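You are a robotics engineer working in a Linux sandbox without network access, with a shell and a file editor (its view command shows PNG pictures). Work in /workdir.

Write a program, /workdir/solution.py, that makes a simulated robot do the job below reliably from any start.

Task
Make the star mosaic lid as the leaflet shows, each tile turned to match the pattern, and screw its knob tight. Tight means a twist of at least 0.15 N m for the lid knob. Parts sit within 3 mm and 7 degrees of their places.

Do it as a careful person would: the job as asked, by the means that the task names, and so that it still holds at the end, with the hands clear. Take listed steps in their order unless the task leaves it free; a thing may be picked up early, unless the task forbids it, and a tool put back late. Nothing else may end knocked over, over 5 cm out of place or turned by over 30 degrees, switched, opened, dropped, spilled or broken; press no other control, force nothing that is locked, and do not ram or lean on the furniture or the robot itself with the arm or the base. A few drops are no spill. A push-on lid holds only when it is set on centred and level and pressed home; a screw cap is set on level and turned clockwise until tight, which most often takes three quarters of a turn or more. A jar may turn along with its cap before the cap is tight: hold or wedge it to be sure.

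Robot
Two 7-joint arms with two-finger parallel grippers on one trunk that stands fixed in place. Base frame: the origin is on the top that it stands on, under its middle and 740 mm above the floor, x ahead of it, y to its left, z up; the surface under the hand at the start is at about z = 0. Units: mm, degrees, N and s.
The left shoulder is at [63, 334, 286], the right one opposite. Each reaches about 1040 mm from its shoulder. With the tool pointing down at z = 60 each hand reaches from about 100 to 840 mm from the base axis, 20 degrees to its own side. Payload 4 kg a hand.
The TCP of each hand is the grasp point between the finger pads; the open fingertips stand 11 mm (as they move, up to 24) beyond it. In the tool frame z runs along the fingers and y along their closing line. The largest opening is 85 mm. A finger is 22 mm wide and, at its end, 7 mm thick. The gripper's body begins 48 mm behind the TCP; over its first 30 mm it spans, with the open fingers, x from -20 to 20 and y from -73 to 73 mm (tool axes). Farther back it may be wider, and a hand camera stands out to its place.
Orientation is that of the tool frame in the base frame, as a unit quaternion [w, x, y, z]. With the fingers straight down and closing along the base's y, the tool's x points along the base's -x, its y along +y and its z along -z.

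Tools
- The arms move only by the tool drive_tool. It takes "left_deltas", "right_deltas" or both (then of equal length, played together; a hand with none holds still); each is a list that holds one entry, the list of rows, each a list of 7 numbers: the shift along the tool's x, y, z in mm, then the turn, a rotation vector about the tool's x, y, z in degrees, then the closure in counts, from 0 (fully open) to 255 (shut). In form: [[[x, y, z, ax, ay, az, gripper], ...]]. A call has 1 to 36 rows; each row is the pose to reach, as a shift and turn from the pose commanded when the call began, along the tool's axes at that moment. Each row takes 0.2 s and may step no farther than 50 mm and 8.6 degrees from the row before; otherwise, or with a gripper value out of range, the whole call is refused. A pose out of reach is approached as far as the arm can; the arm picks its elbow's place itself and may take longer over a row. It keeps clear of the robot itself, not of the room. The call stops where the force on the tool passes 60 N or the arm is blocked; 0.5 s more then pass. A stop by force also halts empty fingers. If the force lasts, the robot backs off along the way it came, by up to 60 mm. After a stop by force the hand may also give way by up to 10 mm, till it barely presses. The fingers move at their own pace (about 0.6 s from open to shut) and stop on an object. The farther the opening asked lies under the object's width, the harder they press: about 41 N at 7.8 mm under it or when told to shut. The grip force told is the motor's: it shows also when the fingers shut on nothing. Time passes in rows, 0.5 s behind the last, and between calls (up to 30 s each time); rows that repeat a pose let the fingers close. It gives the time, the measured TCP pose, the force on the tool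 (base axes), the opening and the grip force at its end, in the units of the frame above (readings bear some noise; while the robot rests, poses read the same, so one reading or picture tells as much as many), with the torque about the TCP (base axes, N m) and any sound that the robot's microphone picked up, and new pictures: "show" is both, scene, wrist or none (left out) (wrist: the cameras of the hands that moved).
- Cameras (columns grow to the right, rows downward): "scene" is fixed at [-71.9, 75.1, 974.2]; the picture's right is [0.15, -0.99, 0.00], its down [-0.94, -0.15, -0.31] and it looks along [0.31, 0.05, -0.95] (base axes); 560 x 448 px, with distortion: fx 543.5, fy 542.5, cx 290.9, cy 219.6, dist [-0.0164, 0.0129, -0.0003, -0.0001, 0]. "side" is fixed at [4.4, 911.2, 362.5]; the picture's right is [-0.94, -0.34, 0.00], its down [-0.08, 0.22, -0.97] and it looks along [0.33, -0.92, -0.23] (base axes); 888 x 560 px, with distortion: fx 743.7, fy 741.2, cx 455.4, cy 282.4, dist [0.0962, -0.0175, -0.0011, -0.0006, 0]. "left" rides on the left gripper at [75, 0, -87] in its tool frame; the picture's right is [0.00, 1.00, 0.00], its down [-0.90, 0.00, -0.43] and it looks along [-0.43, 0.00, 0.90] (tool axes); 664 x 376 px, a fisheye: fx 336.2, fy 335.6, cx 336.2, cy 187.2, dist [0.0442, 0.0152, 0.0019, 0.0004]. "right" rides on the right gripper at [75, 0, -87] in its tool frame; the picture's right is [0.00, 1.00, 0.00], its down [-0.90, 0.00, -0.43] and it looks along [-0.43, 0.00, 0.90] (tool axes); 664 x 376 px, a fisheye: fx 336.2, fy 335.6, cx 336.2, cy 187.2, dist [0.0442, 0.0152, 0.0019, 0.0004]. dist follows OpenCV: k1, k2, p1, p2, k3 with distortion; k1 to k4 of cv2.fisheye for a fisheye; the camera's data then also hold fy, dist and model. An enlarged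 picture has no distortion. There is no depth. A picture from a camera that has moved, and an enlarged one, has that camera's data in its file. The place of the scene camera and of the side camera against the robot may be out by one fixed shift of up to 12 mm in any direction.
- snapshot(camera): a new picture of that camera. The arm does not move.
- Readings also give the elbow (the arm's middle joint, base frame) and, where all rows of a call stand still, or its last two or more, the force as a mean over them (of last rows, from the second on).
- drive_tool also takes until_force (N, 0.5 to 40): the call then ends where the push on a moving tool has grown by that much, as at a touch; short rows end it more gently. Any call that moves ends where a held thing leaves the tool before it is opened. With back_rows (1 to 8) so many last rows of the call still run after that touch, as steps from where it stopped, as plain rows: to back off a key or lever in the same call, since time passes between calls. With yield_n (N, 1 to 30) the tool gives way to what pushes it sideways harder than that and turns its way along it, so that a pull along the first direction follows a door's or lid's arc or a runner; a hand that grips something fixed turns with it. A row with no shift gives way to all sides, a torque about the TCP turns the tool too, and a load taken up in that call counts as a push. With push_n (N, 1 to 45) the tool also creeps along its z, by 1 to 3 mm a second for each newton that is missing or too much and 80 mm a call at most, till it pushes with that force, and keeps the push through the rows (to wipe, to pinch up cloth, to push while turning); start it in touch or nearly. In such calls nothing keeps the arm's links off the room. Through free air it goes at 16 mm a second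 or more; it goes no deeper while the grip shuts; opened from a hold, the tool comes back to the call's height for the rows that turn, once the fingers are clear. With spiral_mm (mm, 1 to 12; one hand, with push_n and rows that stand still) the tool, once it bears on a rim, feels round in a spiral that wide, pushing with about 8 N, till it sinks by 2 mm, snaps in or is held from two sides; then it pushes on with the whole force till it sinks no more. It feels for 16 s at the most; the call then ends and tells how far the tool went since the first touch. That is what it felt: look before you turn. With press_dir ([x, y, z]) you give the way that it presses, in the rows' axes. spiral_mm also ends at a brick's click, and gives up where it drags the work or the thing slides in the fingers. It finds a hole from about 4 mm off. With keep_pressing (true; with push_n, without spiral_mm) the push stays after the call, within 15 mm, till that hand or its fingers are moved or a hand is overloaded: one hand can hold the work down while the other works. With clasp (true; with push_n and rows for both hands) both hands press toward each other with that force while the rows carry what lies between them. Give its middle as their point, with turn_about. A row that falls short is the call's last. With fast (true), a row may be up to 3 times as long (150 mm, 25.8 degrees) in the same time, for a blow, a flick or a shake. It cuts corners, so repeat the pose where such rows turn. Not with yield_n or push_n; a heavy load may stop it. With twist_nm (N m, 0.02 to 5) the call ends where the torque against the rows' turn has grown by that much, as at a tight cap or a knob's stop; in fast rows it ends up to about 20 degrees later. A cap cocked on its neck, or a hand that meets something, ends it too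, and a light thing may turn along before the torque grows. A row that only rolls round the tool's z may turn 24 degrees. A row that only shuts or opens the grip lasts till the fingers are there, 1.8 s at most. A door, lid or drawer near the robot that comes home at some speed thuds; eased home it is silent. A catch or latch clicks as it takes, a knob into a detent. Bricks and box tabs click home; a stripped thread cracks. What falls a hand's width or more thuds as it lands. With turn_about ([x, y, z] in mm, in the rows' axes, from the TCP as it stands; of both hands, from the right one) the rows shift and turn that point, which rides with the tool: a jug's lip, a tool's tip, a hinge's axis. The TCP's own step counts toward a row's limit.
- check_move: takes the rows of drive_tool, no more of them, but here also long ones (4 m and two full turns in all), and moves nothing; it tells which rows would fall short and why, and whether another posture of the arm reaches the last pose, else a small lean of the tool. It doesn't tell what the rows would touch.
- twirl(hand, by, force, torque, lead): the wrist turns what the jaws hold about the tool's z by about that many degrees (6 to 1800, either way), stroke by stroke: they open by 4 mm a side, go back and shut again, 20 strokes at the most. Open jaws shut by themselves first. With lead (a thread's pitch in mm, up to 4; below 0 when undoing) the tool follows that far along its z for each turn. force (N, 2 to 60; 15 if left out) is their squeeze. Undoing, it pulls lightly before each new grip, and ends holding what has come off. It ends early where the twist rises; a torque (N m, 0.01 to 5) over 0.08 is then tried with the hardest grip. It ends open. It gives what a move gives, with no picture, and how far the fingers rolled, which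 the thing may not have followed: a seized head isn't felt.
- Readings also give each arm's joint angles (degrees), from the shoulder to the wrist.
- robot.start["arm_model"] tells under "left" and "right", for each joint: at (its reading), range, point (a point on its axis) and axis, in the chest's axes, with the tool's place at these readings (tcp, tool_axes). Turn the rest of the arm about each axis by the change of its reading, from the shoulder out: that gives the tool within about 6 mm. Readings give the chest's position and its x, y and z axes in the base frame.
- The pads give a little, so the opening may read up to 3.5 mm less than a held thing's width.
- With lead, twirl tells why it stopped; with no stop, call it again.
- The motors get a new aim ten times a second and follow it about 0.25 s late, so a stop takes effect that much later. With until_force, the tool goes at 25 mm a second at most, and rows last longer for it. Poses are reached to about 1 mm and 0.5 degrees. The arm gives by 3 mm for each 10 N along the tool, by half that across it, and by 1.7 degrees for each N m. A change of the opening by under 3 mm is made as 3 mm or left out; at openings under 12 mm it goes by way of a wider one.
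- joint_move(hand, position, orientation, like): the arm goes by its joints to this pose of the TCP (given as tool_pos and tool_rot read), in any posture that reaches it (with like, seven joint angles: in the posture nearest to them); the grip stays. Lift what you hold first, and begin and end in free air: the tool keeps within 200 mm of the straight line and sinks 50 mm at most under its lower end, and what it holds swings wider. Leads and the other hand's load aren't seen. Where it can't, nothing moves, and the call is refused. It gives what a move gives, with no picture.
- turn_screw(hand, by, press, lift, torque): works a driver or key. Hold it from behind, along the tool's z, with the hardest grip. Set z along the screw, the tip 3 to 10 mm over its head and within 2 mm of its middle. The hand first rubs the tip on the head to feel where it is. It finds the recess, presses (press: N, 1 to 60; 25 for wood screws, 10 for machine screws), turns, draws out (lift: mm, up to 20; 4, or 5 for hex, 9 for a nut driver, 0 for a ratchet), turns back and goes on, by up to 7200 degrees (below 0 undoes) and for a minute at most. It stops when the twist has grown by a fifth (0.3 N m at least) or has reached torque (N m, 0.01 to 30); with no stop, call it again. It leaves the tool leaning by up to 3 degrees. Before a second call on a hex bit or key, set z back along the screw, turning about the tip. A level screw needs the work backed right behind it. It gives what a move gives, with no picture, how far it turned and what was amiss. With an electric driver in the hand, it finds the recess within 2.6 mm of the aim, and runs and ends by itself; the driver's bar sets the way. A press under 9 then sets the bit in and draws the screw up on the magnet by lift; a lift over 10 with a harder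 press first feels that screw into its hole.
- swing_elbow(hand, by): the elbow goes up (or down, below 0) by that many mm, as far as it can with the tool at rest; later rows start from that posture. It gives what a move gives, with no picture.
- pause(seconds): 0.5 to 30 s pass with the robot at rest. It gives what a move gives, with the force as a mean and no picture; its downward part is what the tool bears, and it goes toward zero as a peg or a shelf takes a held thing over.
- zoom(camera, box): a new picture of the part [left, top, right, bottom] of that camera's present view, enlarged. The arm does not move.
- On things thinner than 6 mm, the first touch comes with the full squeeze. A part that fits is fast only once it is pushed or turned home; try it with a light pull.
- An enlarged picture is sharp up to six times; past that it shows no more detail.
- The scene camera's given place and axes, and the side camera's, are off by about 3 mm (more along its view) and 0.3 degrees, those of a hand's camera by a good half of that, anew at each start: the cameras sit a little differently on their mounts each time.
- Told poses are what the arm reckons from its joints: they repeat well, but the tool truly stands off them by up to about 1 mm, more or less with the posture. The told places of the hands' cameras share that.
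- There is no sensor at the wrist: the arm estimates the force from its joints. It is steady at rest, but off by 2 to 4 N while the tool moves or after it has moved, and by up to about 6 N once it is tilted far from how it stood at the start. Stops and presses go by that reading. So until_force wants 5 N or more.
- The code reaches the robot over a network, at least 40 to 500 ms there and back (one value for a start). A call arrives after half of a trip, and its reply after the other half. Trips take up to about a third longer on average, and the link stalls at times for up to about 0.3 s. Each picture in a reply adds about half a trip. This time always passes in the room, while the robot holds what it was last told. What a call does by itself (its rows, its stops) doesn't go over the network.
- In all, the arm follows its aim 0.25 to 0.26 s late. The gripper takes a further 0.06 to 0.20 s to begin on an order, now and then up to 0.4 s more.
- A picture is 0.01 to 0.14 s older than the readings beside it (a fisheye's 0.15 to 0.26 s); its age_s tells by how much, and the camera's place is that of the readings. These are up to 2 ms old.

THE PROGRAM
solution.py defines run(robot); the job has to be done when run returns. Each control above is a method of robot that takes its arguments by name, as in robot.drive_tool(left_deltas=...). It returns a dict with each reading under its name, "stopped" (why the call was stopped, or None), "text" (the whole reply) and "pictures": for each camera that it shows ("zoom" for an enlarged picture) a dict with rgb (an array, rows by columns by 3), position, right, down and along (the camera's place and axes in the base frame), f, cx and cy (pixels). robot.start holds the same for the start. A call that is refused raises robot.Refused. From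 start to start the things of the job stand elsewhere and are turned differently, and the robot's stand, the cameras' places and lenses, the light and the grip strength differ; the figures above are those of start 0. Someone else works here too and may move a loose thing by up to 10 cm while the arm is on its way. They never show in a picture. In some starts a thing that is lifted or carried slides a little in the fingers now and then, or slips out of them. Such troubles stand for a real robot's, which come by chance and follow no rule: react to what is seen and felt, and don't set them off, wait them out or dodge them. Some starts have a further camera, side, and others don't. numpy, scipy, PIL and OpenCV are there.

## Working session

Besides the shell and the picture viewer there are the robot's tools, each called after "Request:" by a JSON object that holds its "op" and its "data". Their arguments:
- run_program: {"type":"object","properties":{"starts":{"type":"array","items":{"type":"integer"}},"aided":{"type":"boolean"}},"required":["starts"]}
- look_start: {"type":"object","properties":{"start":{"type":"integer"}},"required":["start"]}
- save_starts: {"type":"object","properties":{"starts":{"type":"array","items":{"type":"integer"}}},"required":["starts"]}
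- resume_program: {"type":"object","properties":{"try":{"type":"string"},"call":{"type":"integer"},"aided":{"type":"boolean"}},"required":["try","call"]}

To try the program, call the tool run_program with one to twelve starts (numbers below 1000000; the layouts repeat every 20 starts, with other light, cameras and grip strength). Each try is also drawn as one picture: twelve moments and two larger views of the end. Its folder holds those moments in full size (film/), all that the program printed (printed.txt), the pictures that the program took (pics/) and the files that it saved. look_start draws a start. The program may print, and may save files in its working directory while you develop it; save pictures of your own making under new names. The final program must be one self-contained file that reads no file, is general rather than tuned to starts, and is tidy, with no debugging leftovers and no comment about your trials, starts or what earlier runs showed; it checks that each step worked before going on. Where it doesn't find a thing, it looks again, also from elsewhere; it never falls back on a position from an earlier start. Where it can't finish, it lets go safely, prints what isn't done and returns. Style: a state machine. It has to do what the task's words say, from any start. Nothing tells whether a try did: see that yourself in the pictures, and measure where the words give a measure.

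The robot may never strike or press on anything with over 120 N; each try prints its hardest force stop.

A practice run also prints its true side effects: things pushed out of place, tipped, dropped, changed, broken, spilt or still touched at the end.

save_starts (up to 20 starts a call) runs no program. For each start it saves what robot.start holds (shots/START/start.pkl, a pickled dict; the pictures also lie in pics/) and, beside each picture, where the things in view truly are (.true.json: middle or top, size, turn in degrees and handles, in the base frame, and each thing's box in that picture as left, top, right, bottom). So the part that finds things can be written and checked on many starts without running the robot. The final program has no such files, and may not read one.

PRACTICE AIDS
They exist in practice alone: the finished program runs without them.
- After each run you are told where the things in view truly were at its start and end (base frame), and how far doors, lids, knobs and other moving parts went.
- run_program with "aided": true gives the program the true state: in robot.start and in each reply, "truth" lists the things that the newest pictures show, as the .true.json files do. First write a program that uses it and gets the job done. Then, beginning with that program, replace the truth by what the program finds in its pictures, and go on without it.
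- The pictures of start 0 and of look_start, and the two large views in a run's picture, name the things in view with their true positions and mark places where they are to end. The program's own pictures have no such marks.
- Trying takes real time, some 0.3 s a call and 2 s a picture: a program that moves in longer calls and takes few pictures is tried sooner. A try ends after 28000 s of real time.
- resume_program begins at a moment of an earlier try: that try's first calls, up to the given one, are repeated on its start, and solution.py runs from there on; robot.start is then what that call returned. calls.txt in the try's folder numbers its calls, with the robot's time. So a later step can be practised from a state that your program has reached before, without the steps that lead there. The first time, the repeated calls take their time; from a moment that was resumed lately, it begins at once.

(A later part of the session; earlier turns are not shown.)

View /workdir/pics/m.png

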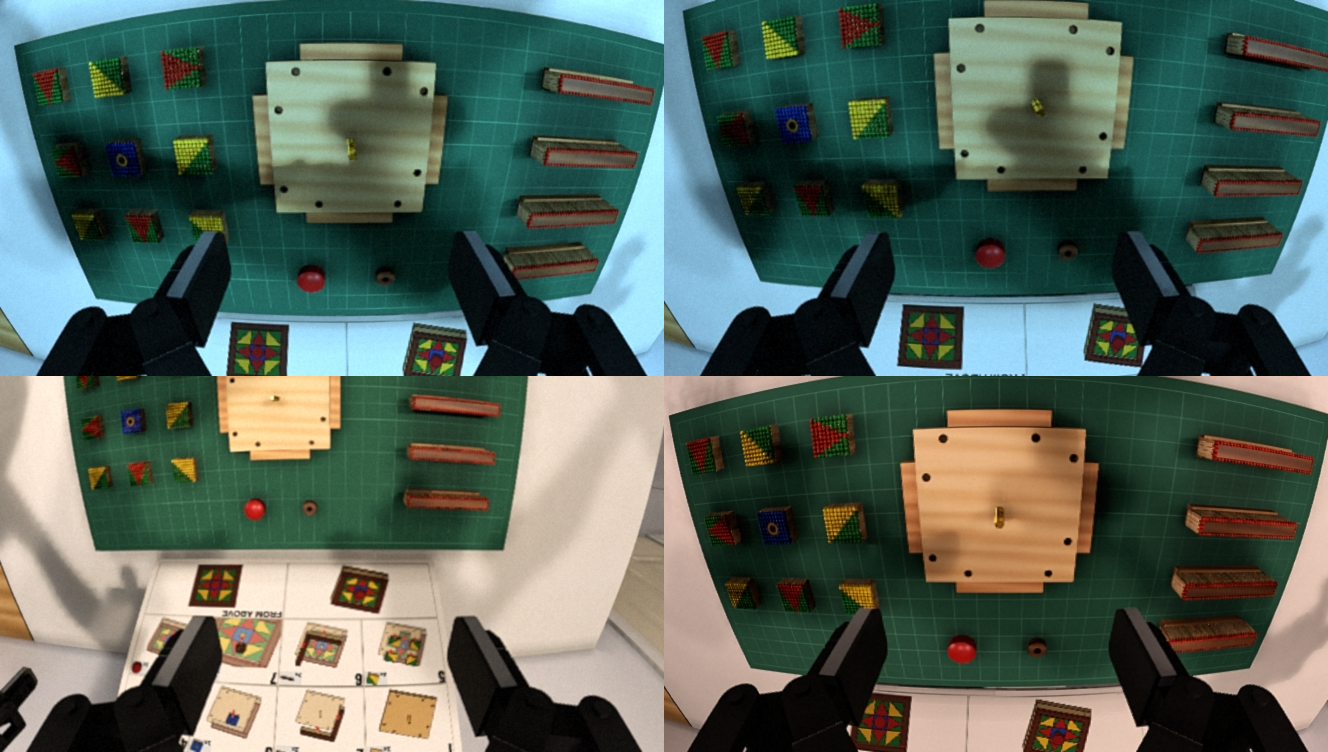

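```bash
cd /workdir && wc -l src/*.py && cat src/c_vision.py
```

```text
  139 src/a_geometry.py
  162 src/b_parts.py
  202 src/c_vision.py
  121 src/c_vision2.py
  219 src/d_hand.py
  102 src/d_rescue.py
  684 src/e_job.py
 1629 total
# ---------------------------------------------------------------- vision

# log(red / green) and log(blue / green) of the colours MAT to GREY
CHROMA = np.array([(-0.75, -0.30), (-1.20, -0.90), (1.30, -0.25), (0.15, -1.25),
                   (-0.85, 0.90), (0.30, -0.45), (0.0, 0.0)], np.float32)
NUDGES = [twist(0.1 * way) for way in np.eye(6)]


def camera_pose(picture):
    axes = np.column_stack([picture[key] for key in ("right", "down", "along")])
    return frame(picture["position"], Rotation.from_matrix(axes).as_matrix())


def chroma(rgb):
    logs = np.log(rgb + 6.0)
    return logs[..., (0, 2)] - logs[..., 1:2]


class View:
    """A picture, its camera's pose and colour cast, and the boxes that block its sight."""

    def __init__(self, picture, pose, cast=(0.0, 0.0), blocks=()):
        self.picture, self.cast, self.blocks = picture, np.float32(cast), list(blocks)
        self.rgb = picture["rgb"].astype(np.float32)
        self.pose, self.eye = pose, pose[:3, 3]
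        self._shares = None

    def project(self, points):
        return project(self.picture, self.pose, points)

    def shows(self, pixels, margin=2):
        size = np.array(self.rgb.shape[1::-1])
        return ((pixels > margin) & (pixels < size - 1 - margin)).all(-1)

    def sees(self, points, blocks=()):
        seen = self.shows(self.project(points))
        for box in [*self.blocks, *blocks]:
            seen &= ~box.hides(self.eye, points)
        return seen

    def shares(self):
        """For each pixel, how far it is of each colour, MAT to PLAIN."""
        if self._shares is None:
            tint = chroma(cv2.GaussianBlur(self.rgb, (0, 0), 1.2)) - self.cast
            cost = np.stack([((tint - centre) ** 2).sum(-1) for centre in CHROMA], -1)
            odds = np.exp((cost.min(-1, keepdims=True) - cost) / 0.12)
            odds /= odds.sum(-1, keepdims=True)
            self._shares = np.dstack([odds, odds[..., (MAT, WOOD, GREY)].sum(-1)])
        return self._shares


def project(lens, pose, points):
    local = carry(inv(pose), points)
    flat = local[..., :2] / np.maximum(local[..., 2:], 1e-3)
    r = norm(flat, axis=-1, keepdims=True) + 1e-9
    if lens.get("model") == "fisheye":
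        angle = np.arctan(r)
        flat = flat * angle / r * np.polyval([*lens["dist"][::-1], 1], angle ** 2)
    elif lens.get("model") == "radial":
        flat = flat * np.polyval([lens["dist"][1], lens["dist"][0], 1], np.minimum(r, 1.2) ** 2)
    return flat * (lens["f"], lens.get("fy", lens["f"])) + (lens["cx"], lens["cy"])


def sample(image, pixels):
    """The image's values at a two-dimensional array of pixel positions."""
    return cv2.remap(image, pixels.astype(np.float32), None, cv2.INTER_LINEAR,
                     borderMode=cv2.BORDER_REPLICATE)


def find_edges(view, points, tangents, reach):
    """Seeks the nearest clear edge across each outline point: gives the points'
    pixels, their normals, the edges' offsets along these, and their clarity."""
    pixels = view.project(points)
    along = view.project(points + 0.2 * tangents) - pixels
    along /= norm(along, axis=1, keepdims=True) + 1e-9
    normals = np.c_[along[:, 1], -along[:, 0]]
    steps = np.arange(-reach - 2, reach + 3)
    line = pixels[:, None] + steps[:, None] * normals[:, None]
    profile = sum(sample(view.rgb, line + k * along[:, None]) for k in (-1.5, 0, 1.5)) / 3
    slope = norm(profile[:, 2:] - profile[:, :-2], axis=2)
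    light = norm(profile[:, 2:] + profile[:, :-2], axis=2) / 2 + 25
    peak = (slope[:, 1:-1] >= slope[:, 2:]) & (slope[:, 1:-1] > slope[:, :-2])
    merit = np.minimum(slope / light, 0.6)[:, 1:-1] * peak * np.exp(-(steps[2:-2] / reach) ** 2)
    row, best = np.arange(len(points)), merit.argmax(1)
    a, b, c = (slope[row, best + k] for k in range(3))
    offsets = steps[best + 2] + np.clip((a - c) / 2 / np.minimum(a - 2 * b + c, -1e-6), -0.5, 0.5)
    return pixels, normals, offsets, np.clip((merit[row, best] - 0.03) / 0.12, 0, 1)


def fit_edges(view, points, tangents, guess, spread, reach):
    """Moves an outline onto the picture's edges, which lie within reach (mm) of
    it; spread tells how far each of the pose's six values may be off.
    Gives the pose and the share of the outline that found its edge."""
    scale = view.picture["f"] / carry(inv(view.pose), guess[:3, 3])[2]
    stiffness = 1 / np.square(spread)
    pose = guess
    for span in np.geomspace(max(reach * scale, 3), 2, 6).round().astype(int):
        pixels, normals, offsets, clarity = find_edges(
            view, carry(pose, points), tangents @ pose[:3, :3].T, span)
        slopes = np.stack([((view.project(carry(pose @ nudge, points)) - pixels) * normals).sum(1)
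                           for nudge in NUDGES], 1) / 0.1
        gone, step = untwist(inv(guess) @ pose), np.zeros(6)
        for _ in range(4):
            weight = clarity / (1 + ((offsets - slopes @ step) / (0.25 * span)) ** 2)
            step = np.linalg.solve(slopes.T @ (slopes * weight[:, None]) + np.diag(stiffness),
                                   slopes.T @ (weight * offsets) - stiffness * gone)
        pose = pose @ twist(step)
    return pose, float(np.mean(clarity * (abs(offsets - slopes @ step) < max(1.0, 0.09 * scale))))


def fit_outline(view, outline, guesses, spread, reach=1.2, blocks=()):
    """Fits what the middle guess shows of an outline, from each of the guesses."""
    middle = guesses[len(guesses) // 2]
    points, tangents = outline(carry(inv(middle), view.eye))
    seen = view.sees(carry(middle, points), blocks)
    if seen.sum() < 30:
        return [(middle, 0.0)]
    return [fit_edges(view, points[seen], tangents[seen], guess, spread, reach) for guess in guesses]


def colour_match(view, colours, about, poses, blocks=()):
    """How well the picture's colours fit a thing at each of the poses about a
    guess, 0 to 1. Grey, as of a highlight or a deep shadow, fits any colour."""
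    colours = colours[view.sees(carry(about, colours[:, :3]), blocks)]
    if len(colours) < 8:
        return np.zeros(len(poses))
    pixels = view.project(np.stack([carry(pose, colours[:, :3]) for pose in poses]))
    pixels = np.clip(pixels.round().astype(int), 0, np.array(view.rgb.shape[1::-1]) - 1)
    found = sum(view.shares()[pixels[..., 1], pixels[..., 0], c] for c in (colours[:, 3].astype(int), GREY))
    return np.minimum(found, 1) @ colours[:, 4] / colours[:, 4].sum()


def search(view, colours, symmetry, z, centre, half, least, step=1.0):
    """Finds a thing that stands at the height z within half (x, y) of the centre
    by its colours. Gives (match, pose) of each find, the best first."""
    radius = int(norm(colours[:, :2], axis=1).max() / step) + 2
    xs, ys = (c + step * np.arange(-int(h / step) - radius, int(h / step) + radius + 1)
              for c, h in zip(centre, half))
    top = z + np.average(colours[:, 2], weights=colours[:, 4])
    grid = np.dstack([*np.meshgrid(xs, ys, indexing="ij"), np.full((len(xs), len(ys)), top)])
    pixels = view.project(grid)
    seen = view.sees(grid.reshape(-1, 3)).reshape(grid.shape[:2]).astype(np.float32)
    used = np.unique(colours[:, 3].astype(int))
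    maps = {c: cv2.GaussianBlur(sample(view.shares()[..., c], pixels) * seen, (0, 0), 0.7) for c in used}
    turns = np.arange(0, symmetry or 1, np.degrees(3.0 / radius))
    matches = []
    for yaw in turns:
        cells = (carry(level(0, 0, 0, yaw), colours[:, :3])[:, :2] / step).round().astype(int) + radius
        kernel = np.zeros((PLAIN + 1, 2 * radius + 1, 2 * radius + 1), np.float32)
        np.add.at(kernel, (colours[:, 3].astype(int), *cells.T), colours[:, 4])
        parts = [(cv2.matchTemplate(maps[c], kernel[c], cv2.TM_CCORR), kernel[c].sum()) for c in used]
        matches.append(np.prod([np.maximum(found / weight, 0.01) ** weight for found, weight in parts], 0))
    best, which = np.max(matches, 0), np.argmax(matches, 0)
    peaks = (best >= least) & (best >= cv2.dilate(best, np.ones((int(24 / step) | 1,) * 2)))
    finds = [(float(best[i, j]), level(xs[i + radius], ys[j + radius], z, turns[which[i, j]]))
             for i, j in zip(*np.nonzero(peaks))]
    return sorted(finds, key=lambda find: -find[0])


def fit_part(view, kind, guesses, spread, blocks=(), favour=lambda pose: 0):
    """Fits a part from each guess. Gives the best pose, and how well its outline
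    and its colours fit the picture."""
    spread = np.array(spread, float)
    if not kind.symmetry:
        spread[5] = 0.01
    poses, edges = zip(*fit_outline(view, kind.outline, guesses, spread, blocks=blocks))
    colours = colour_match(view, kind.own_colours, guesses[len(guesses) // 2], poses, blocks)
    return max(zip(poses, edges, colours), key=lambda fit: favour(fit[0]) + fit[1] + fit[2])


def around(pose, xs=(0,), ys=(0,), zs=(0,), yaws=(0,)):
    return [pose @ level(x, y, z, yaw) for x in xs for y in ys for z in zs for yaw in yaws]


def polish(view, kind, pose):
    """Sharpens a find of search: first by its colours, then by its outline."""
    span = np.arange(-2, 2.1, 0.5)
    turns = np.arange(-3, 3.1) * 35 / kind.half[0] ** 1.15 if kind.symmetry else (0,)
    poses = around(pose, span, span, yaws=turns)
    match = colour_match(view, kind.colours, pose, poses)
    best = np.argsort(match)[-12:]
    pose = pose @ twist(np.mean([untwist(inv(pose) @ poses[i]) for i in best], 0))
    return fit_part(view, kind, around(pose, (-1, 0, 1), (-1, 0, 1)), (2, 2, 1, 0.1, 0.1, 3))


def fit_held(view, kind, tool, hold):
    """The pose of a held part, which may have slid or turned between the pads.
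    The hold stands unless the picture clearly shows another."""
    held = tool @ hold
    middle = kind.middle(hold)
    sight = middle - carry(inv(tool), view.eye)
    along, across = sight / norm(sight), np.cross((0, 1, 0), sight) / norm(sight)
    guesses = [tool @ twist((*(middle + a * along + b * across), 0, pitch, 0)) @ shifted(hold, -middle)
               for a, b, pitch in product((-3, 0, 3), np.arange(-3, 4) * 1.6, (-6, 0, 6))]
    spread = (2, 1, 2, 0.01, 4, 1) if abs(hold[1, 1]) > 0.7 else (1, 2, 2, 4, 0.01, 1)
    if not kind.symmetry:
        spread = (2, 2, 2, 2, 2, 2)
    pose, edges, _ = fit_part(view, kind, guesses, spread)
    slide = untwist(inv(held) @ pose)
    return pose if edges > 0.45 and (norm(slide[:3]) > 1.5 or norm(slide[3:]) > 2.5) else held
```

```bash
cd /workdir && cat src/c_vision2.py
```

```text
# ---------------------------------------------------------------- fallen parts

class Scene:
    """The things that are known to stand on the mat, given as (body, pose),
    and the leaflet, which leans back behind it."""
    ORIGIN, SIZE = np.array([-100, -700]), (900, 1400)

    def __init__(self, things, lid):
        self.mat = Box(lid, MAT_LOW, MAT_HIGH)
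        self.points, self.paint = join((carry(pose, body.skin), body.paint) for body, pose in things)
        behind = np.maximum(self.ORIGIN[0] + np.arange(self.SIZE[0]) - lid[0, 3] - MAT_HIGH[0] - 15, 0)
        tops = np.repeat(np.float32(lid[2, 3] - BLANK_THICKNESS + 1.4 * behind[:, None]), self.SIZE[1], 1)
        np.maximum.at(tops, self.cells(self.points), self.points[:, 2])
        self.tops = {0: cv2.morphologyEx(tops, cv2.MORPH_CLOSE, np.ones((3, 3)))}

    def cells(self, points):
        cells = np.clip((points[..., :2] - self.ORIGIN).round().astype(int), 0, np.array(self.SIZE) - 1)
        return cells[..., 0], cells[..., 1]

    def clearance(self, points, margin=0):
        """How high the points are over the things, these made wider all round by the margin."""
        if margin not in self.tops:
            disc = cv2.getStructuringElement(cv2.MORPH_ELLIPSE, (2 * abs(margin) + 1,) * 2)
            self.tops[margin] = (cv2.dilate if margin > 0 else cv2.erode)(self.tops[0], disc)
        return points[..., 2] - self.tops[margin][self.cells(points)]

    def expect(self, view):
        """For each pixel, how far off the known things are, and how much better than
        theirs each colour fits what it shows."""
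        shape = view.rgb.shape[:2]
        pixels, distances = view.project(self.points), norm(self.points - view.eye, axis=1)
        order = np.argsort(-distances)
        order = order[view.shows(pixels[order])]
        depth, paint = np.full(shape, 1e4, np.float32), np.full(shape, MAT)
        spots = pixels[order, None].astype(int) + np.array([(0, 0), (0, 1), (1, 0), (1, 1)])
        depth[spots[..., 1], spots[..., 0]] = distances[order, None]
        paint[spots[..., 1], spots[..., 0]] = self.paint[order, None]
        allowed = cv2.dilate(np.uint8(paint[..., None] == np.arange(GREY)), np.ones((3, 3)))
        shares, doubt = view.shares()[..., :GREY], view.shares()[..., GREY, None] + 0.15
        known = (shares * allowed).sum(-1, keepdims=True)
        return cv2.dilate(depth, np.ones((3, 3))), np.log((shares + doubt) / (known + doubt))


class Hunt:
    """Seeks a part that may lie any way up, in several views of a known scene."""
    ROUNDS = ((240, 150, 5), (120, 200, 4), (60, 300, 3), (24, 500, 2), (8, 900, 1), (3, 2000, 0.5))

    def __init__(self, kind, scene, views):
        self.kind, self.scene = kind, scene
        self.sights = [(view, *scene.expect(view)) for view in views]
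        self.skin = kind.skin - (0, 0, kind.height / 2)
        self.random = np.random.default_rng(1)

    def gains(self, points, paint):
        """For each view: what colours at these points would explain, and the ways to the eye."""
        for view, depth, gain in self.sights:
            pixels = view.project(points)
            shown = view.shows(pixels)
            u, v = np.moveaxis((pixels * shown[..., None]).round().astype(int), -1, 0)
            sight = view.eye - points
            distance = norm(sight, axis=-1)
            yield gain[v, u, paint] * (shown & (distance < depth[v, u] + 3)), sight / distance[..., None]

    def place(self, middles, turns, count):
        return np.einsum("nij,pj->npi", turns.as_matrix(), self.skin[:count]) + middles[:, None]

    def score(self, middles, turns, count):
        """How much the part would explain in each of these poses; it must
        rest on the scene, and not in it."""
        points = self.place(middles, turns, count)
        normals = np.einsum("nij,pj->npi", turns.as_matrix(), self.kind.normals[:count])
        explained = sum((gain * np.maximum((normals * sight).sum(-1), 0)).mean(1)
                        for gain, sight in self.gains(points, self.kind.paint[:count]))
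        sunk = np.maximum(-1 - self.scene.clearance(points, -2), 0).mean(1)
        afloat = np.maximum(self.scene.clearance(points, 2).min(1) - 2, 0)
        return 4 * explained / len(self.sights) - 0.5 * sunk - 0.02 * afloat - self.scene.mat.distance(middles)

    def scatter(self, centre, half, count):
        """Random poses at rest, most of them where the views show something unknown."""
        spots = np.c_[centre + self.random.uniform(-1, 1, (20000, 2)) * half, np.zeros(20000)]
        spots[:, 2] = 10 - self.scene.clearance(spots, -2)
        news = np.mean([np.max([gain for gain, _ in self.gains(spots, colour)], 0, initial=0)
                        for colour in np.unique(self.kind.paint)], 0)
        odds = (news ** 3 + 1e-3) / (1 + self.scene.mat.distance(spots) ** 2)
        middles = spots[self.random.choice(len(spots), count, p=odds / odds.sum())]
        middles[:, :2] += self.random.normal(0, 4, (count, 2))
        faces = self.random.choice([0, 0, 0, 90, 270, 180], count)
        sides = self.random.choice([0, 180] if self.kind is BAR else [0, 90, 180, 270], count)
        leans = self.random.normal(0, 1, (count, 3)) * self.random.choice([0, 18], (count, 1))
        turns = Rotation.from_rotvec(leans, degrees=True) * Rotation.from_euler(
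            "zxz", np.c_[sides, faces, self.random.uniform(0, 360, count)], degrees=True)
        middles[:, 2] -= self.scene.clearance(self.place(middles, turns, 120), -2).min(1)
        return middles, turns

    def best(self, centre, half):
        """The part's likeliest pose within half (x, y) of the centre, and its score."""
        middles, turns = self.scatter(centre, half, 12000)
        scores = self.score(middles, turns, 120)
        for keep, count, reach in self.ROUNDS:
            top = np.argsort(-scores)[:keep]
            middles, turns = middles[top], turns[top]
            for _ in range(5):
                middles, turns, scores = self.climb(middles, turns, count, reach)
        top = scores.argmax()
        return frame(middles[top], turns[top].as_matrix()) @ level(0, 0, -self.kind.height / 2), scores[top]

    def climb(self, middles, turns, count, reach, brood=12):
        """Replaces each pose by the best of some near it, about reach (mm) off."""
        parents = np.repeat(np.arange(len(middles)), brood)
        steps = self.random.normal(0, reach, (len(parents), 6)) * (self.random.random((len(parents), 6)) < 0.5)
        steps[::brood] = 0
        hx, hy = self.kind.half
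        spins = steps[:, 3:] / (hy + 5, hx, hx)
        if isinstance(self.kind, Tile):
            spins[1::brood] = np.outer(self.random.integers(1, 4, len(middles)), (0, 0, np.pi / 2))
        middles, turns = middles[parents] + 0.7 * steps[:, :3], turns[parents] * Rotation.from_rotvec(spins)
        scores = self.score(middles, turns, count)
        best = scores.reshape(-1, brood).argmax(1) + np.arange(0, len(parents), brood)
        return middles[best], turns[best], scores[best]
```

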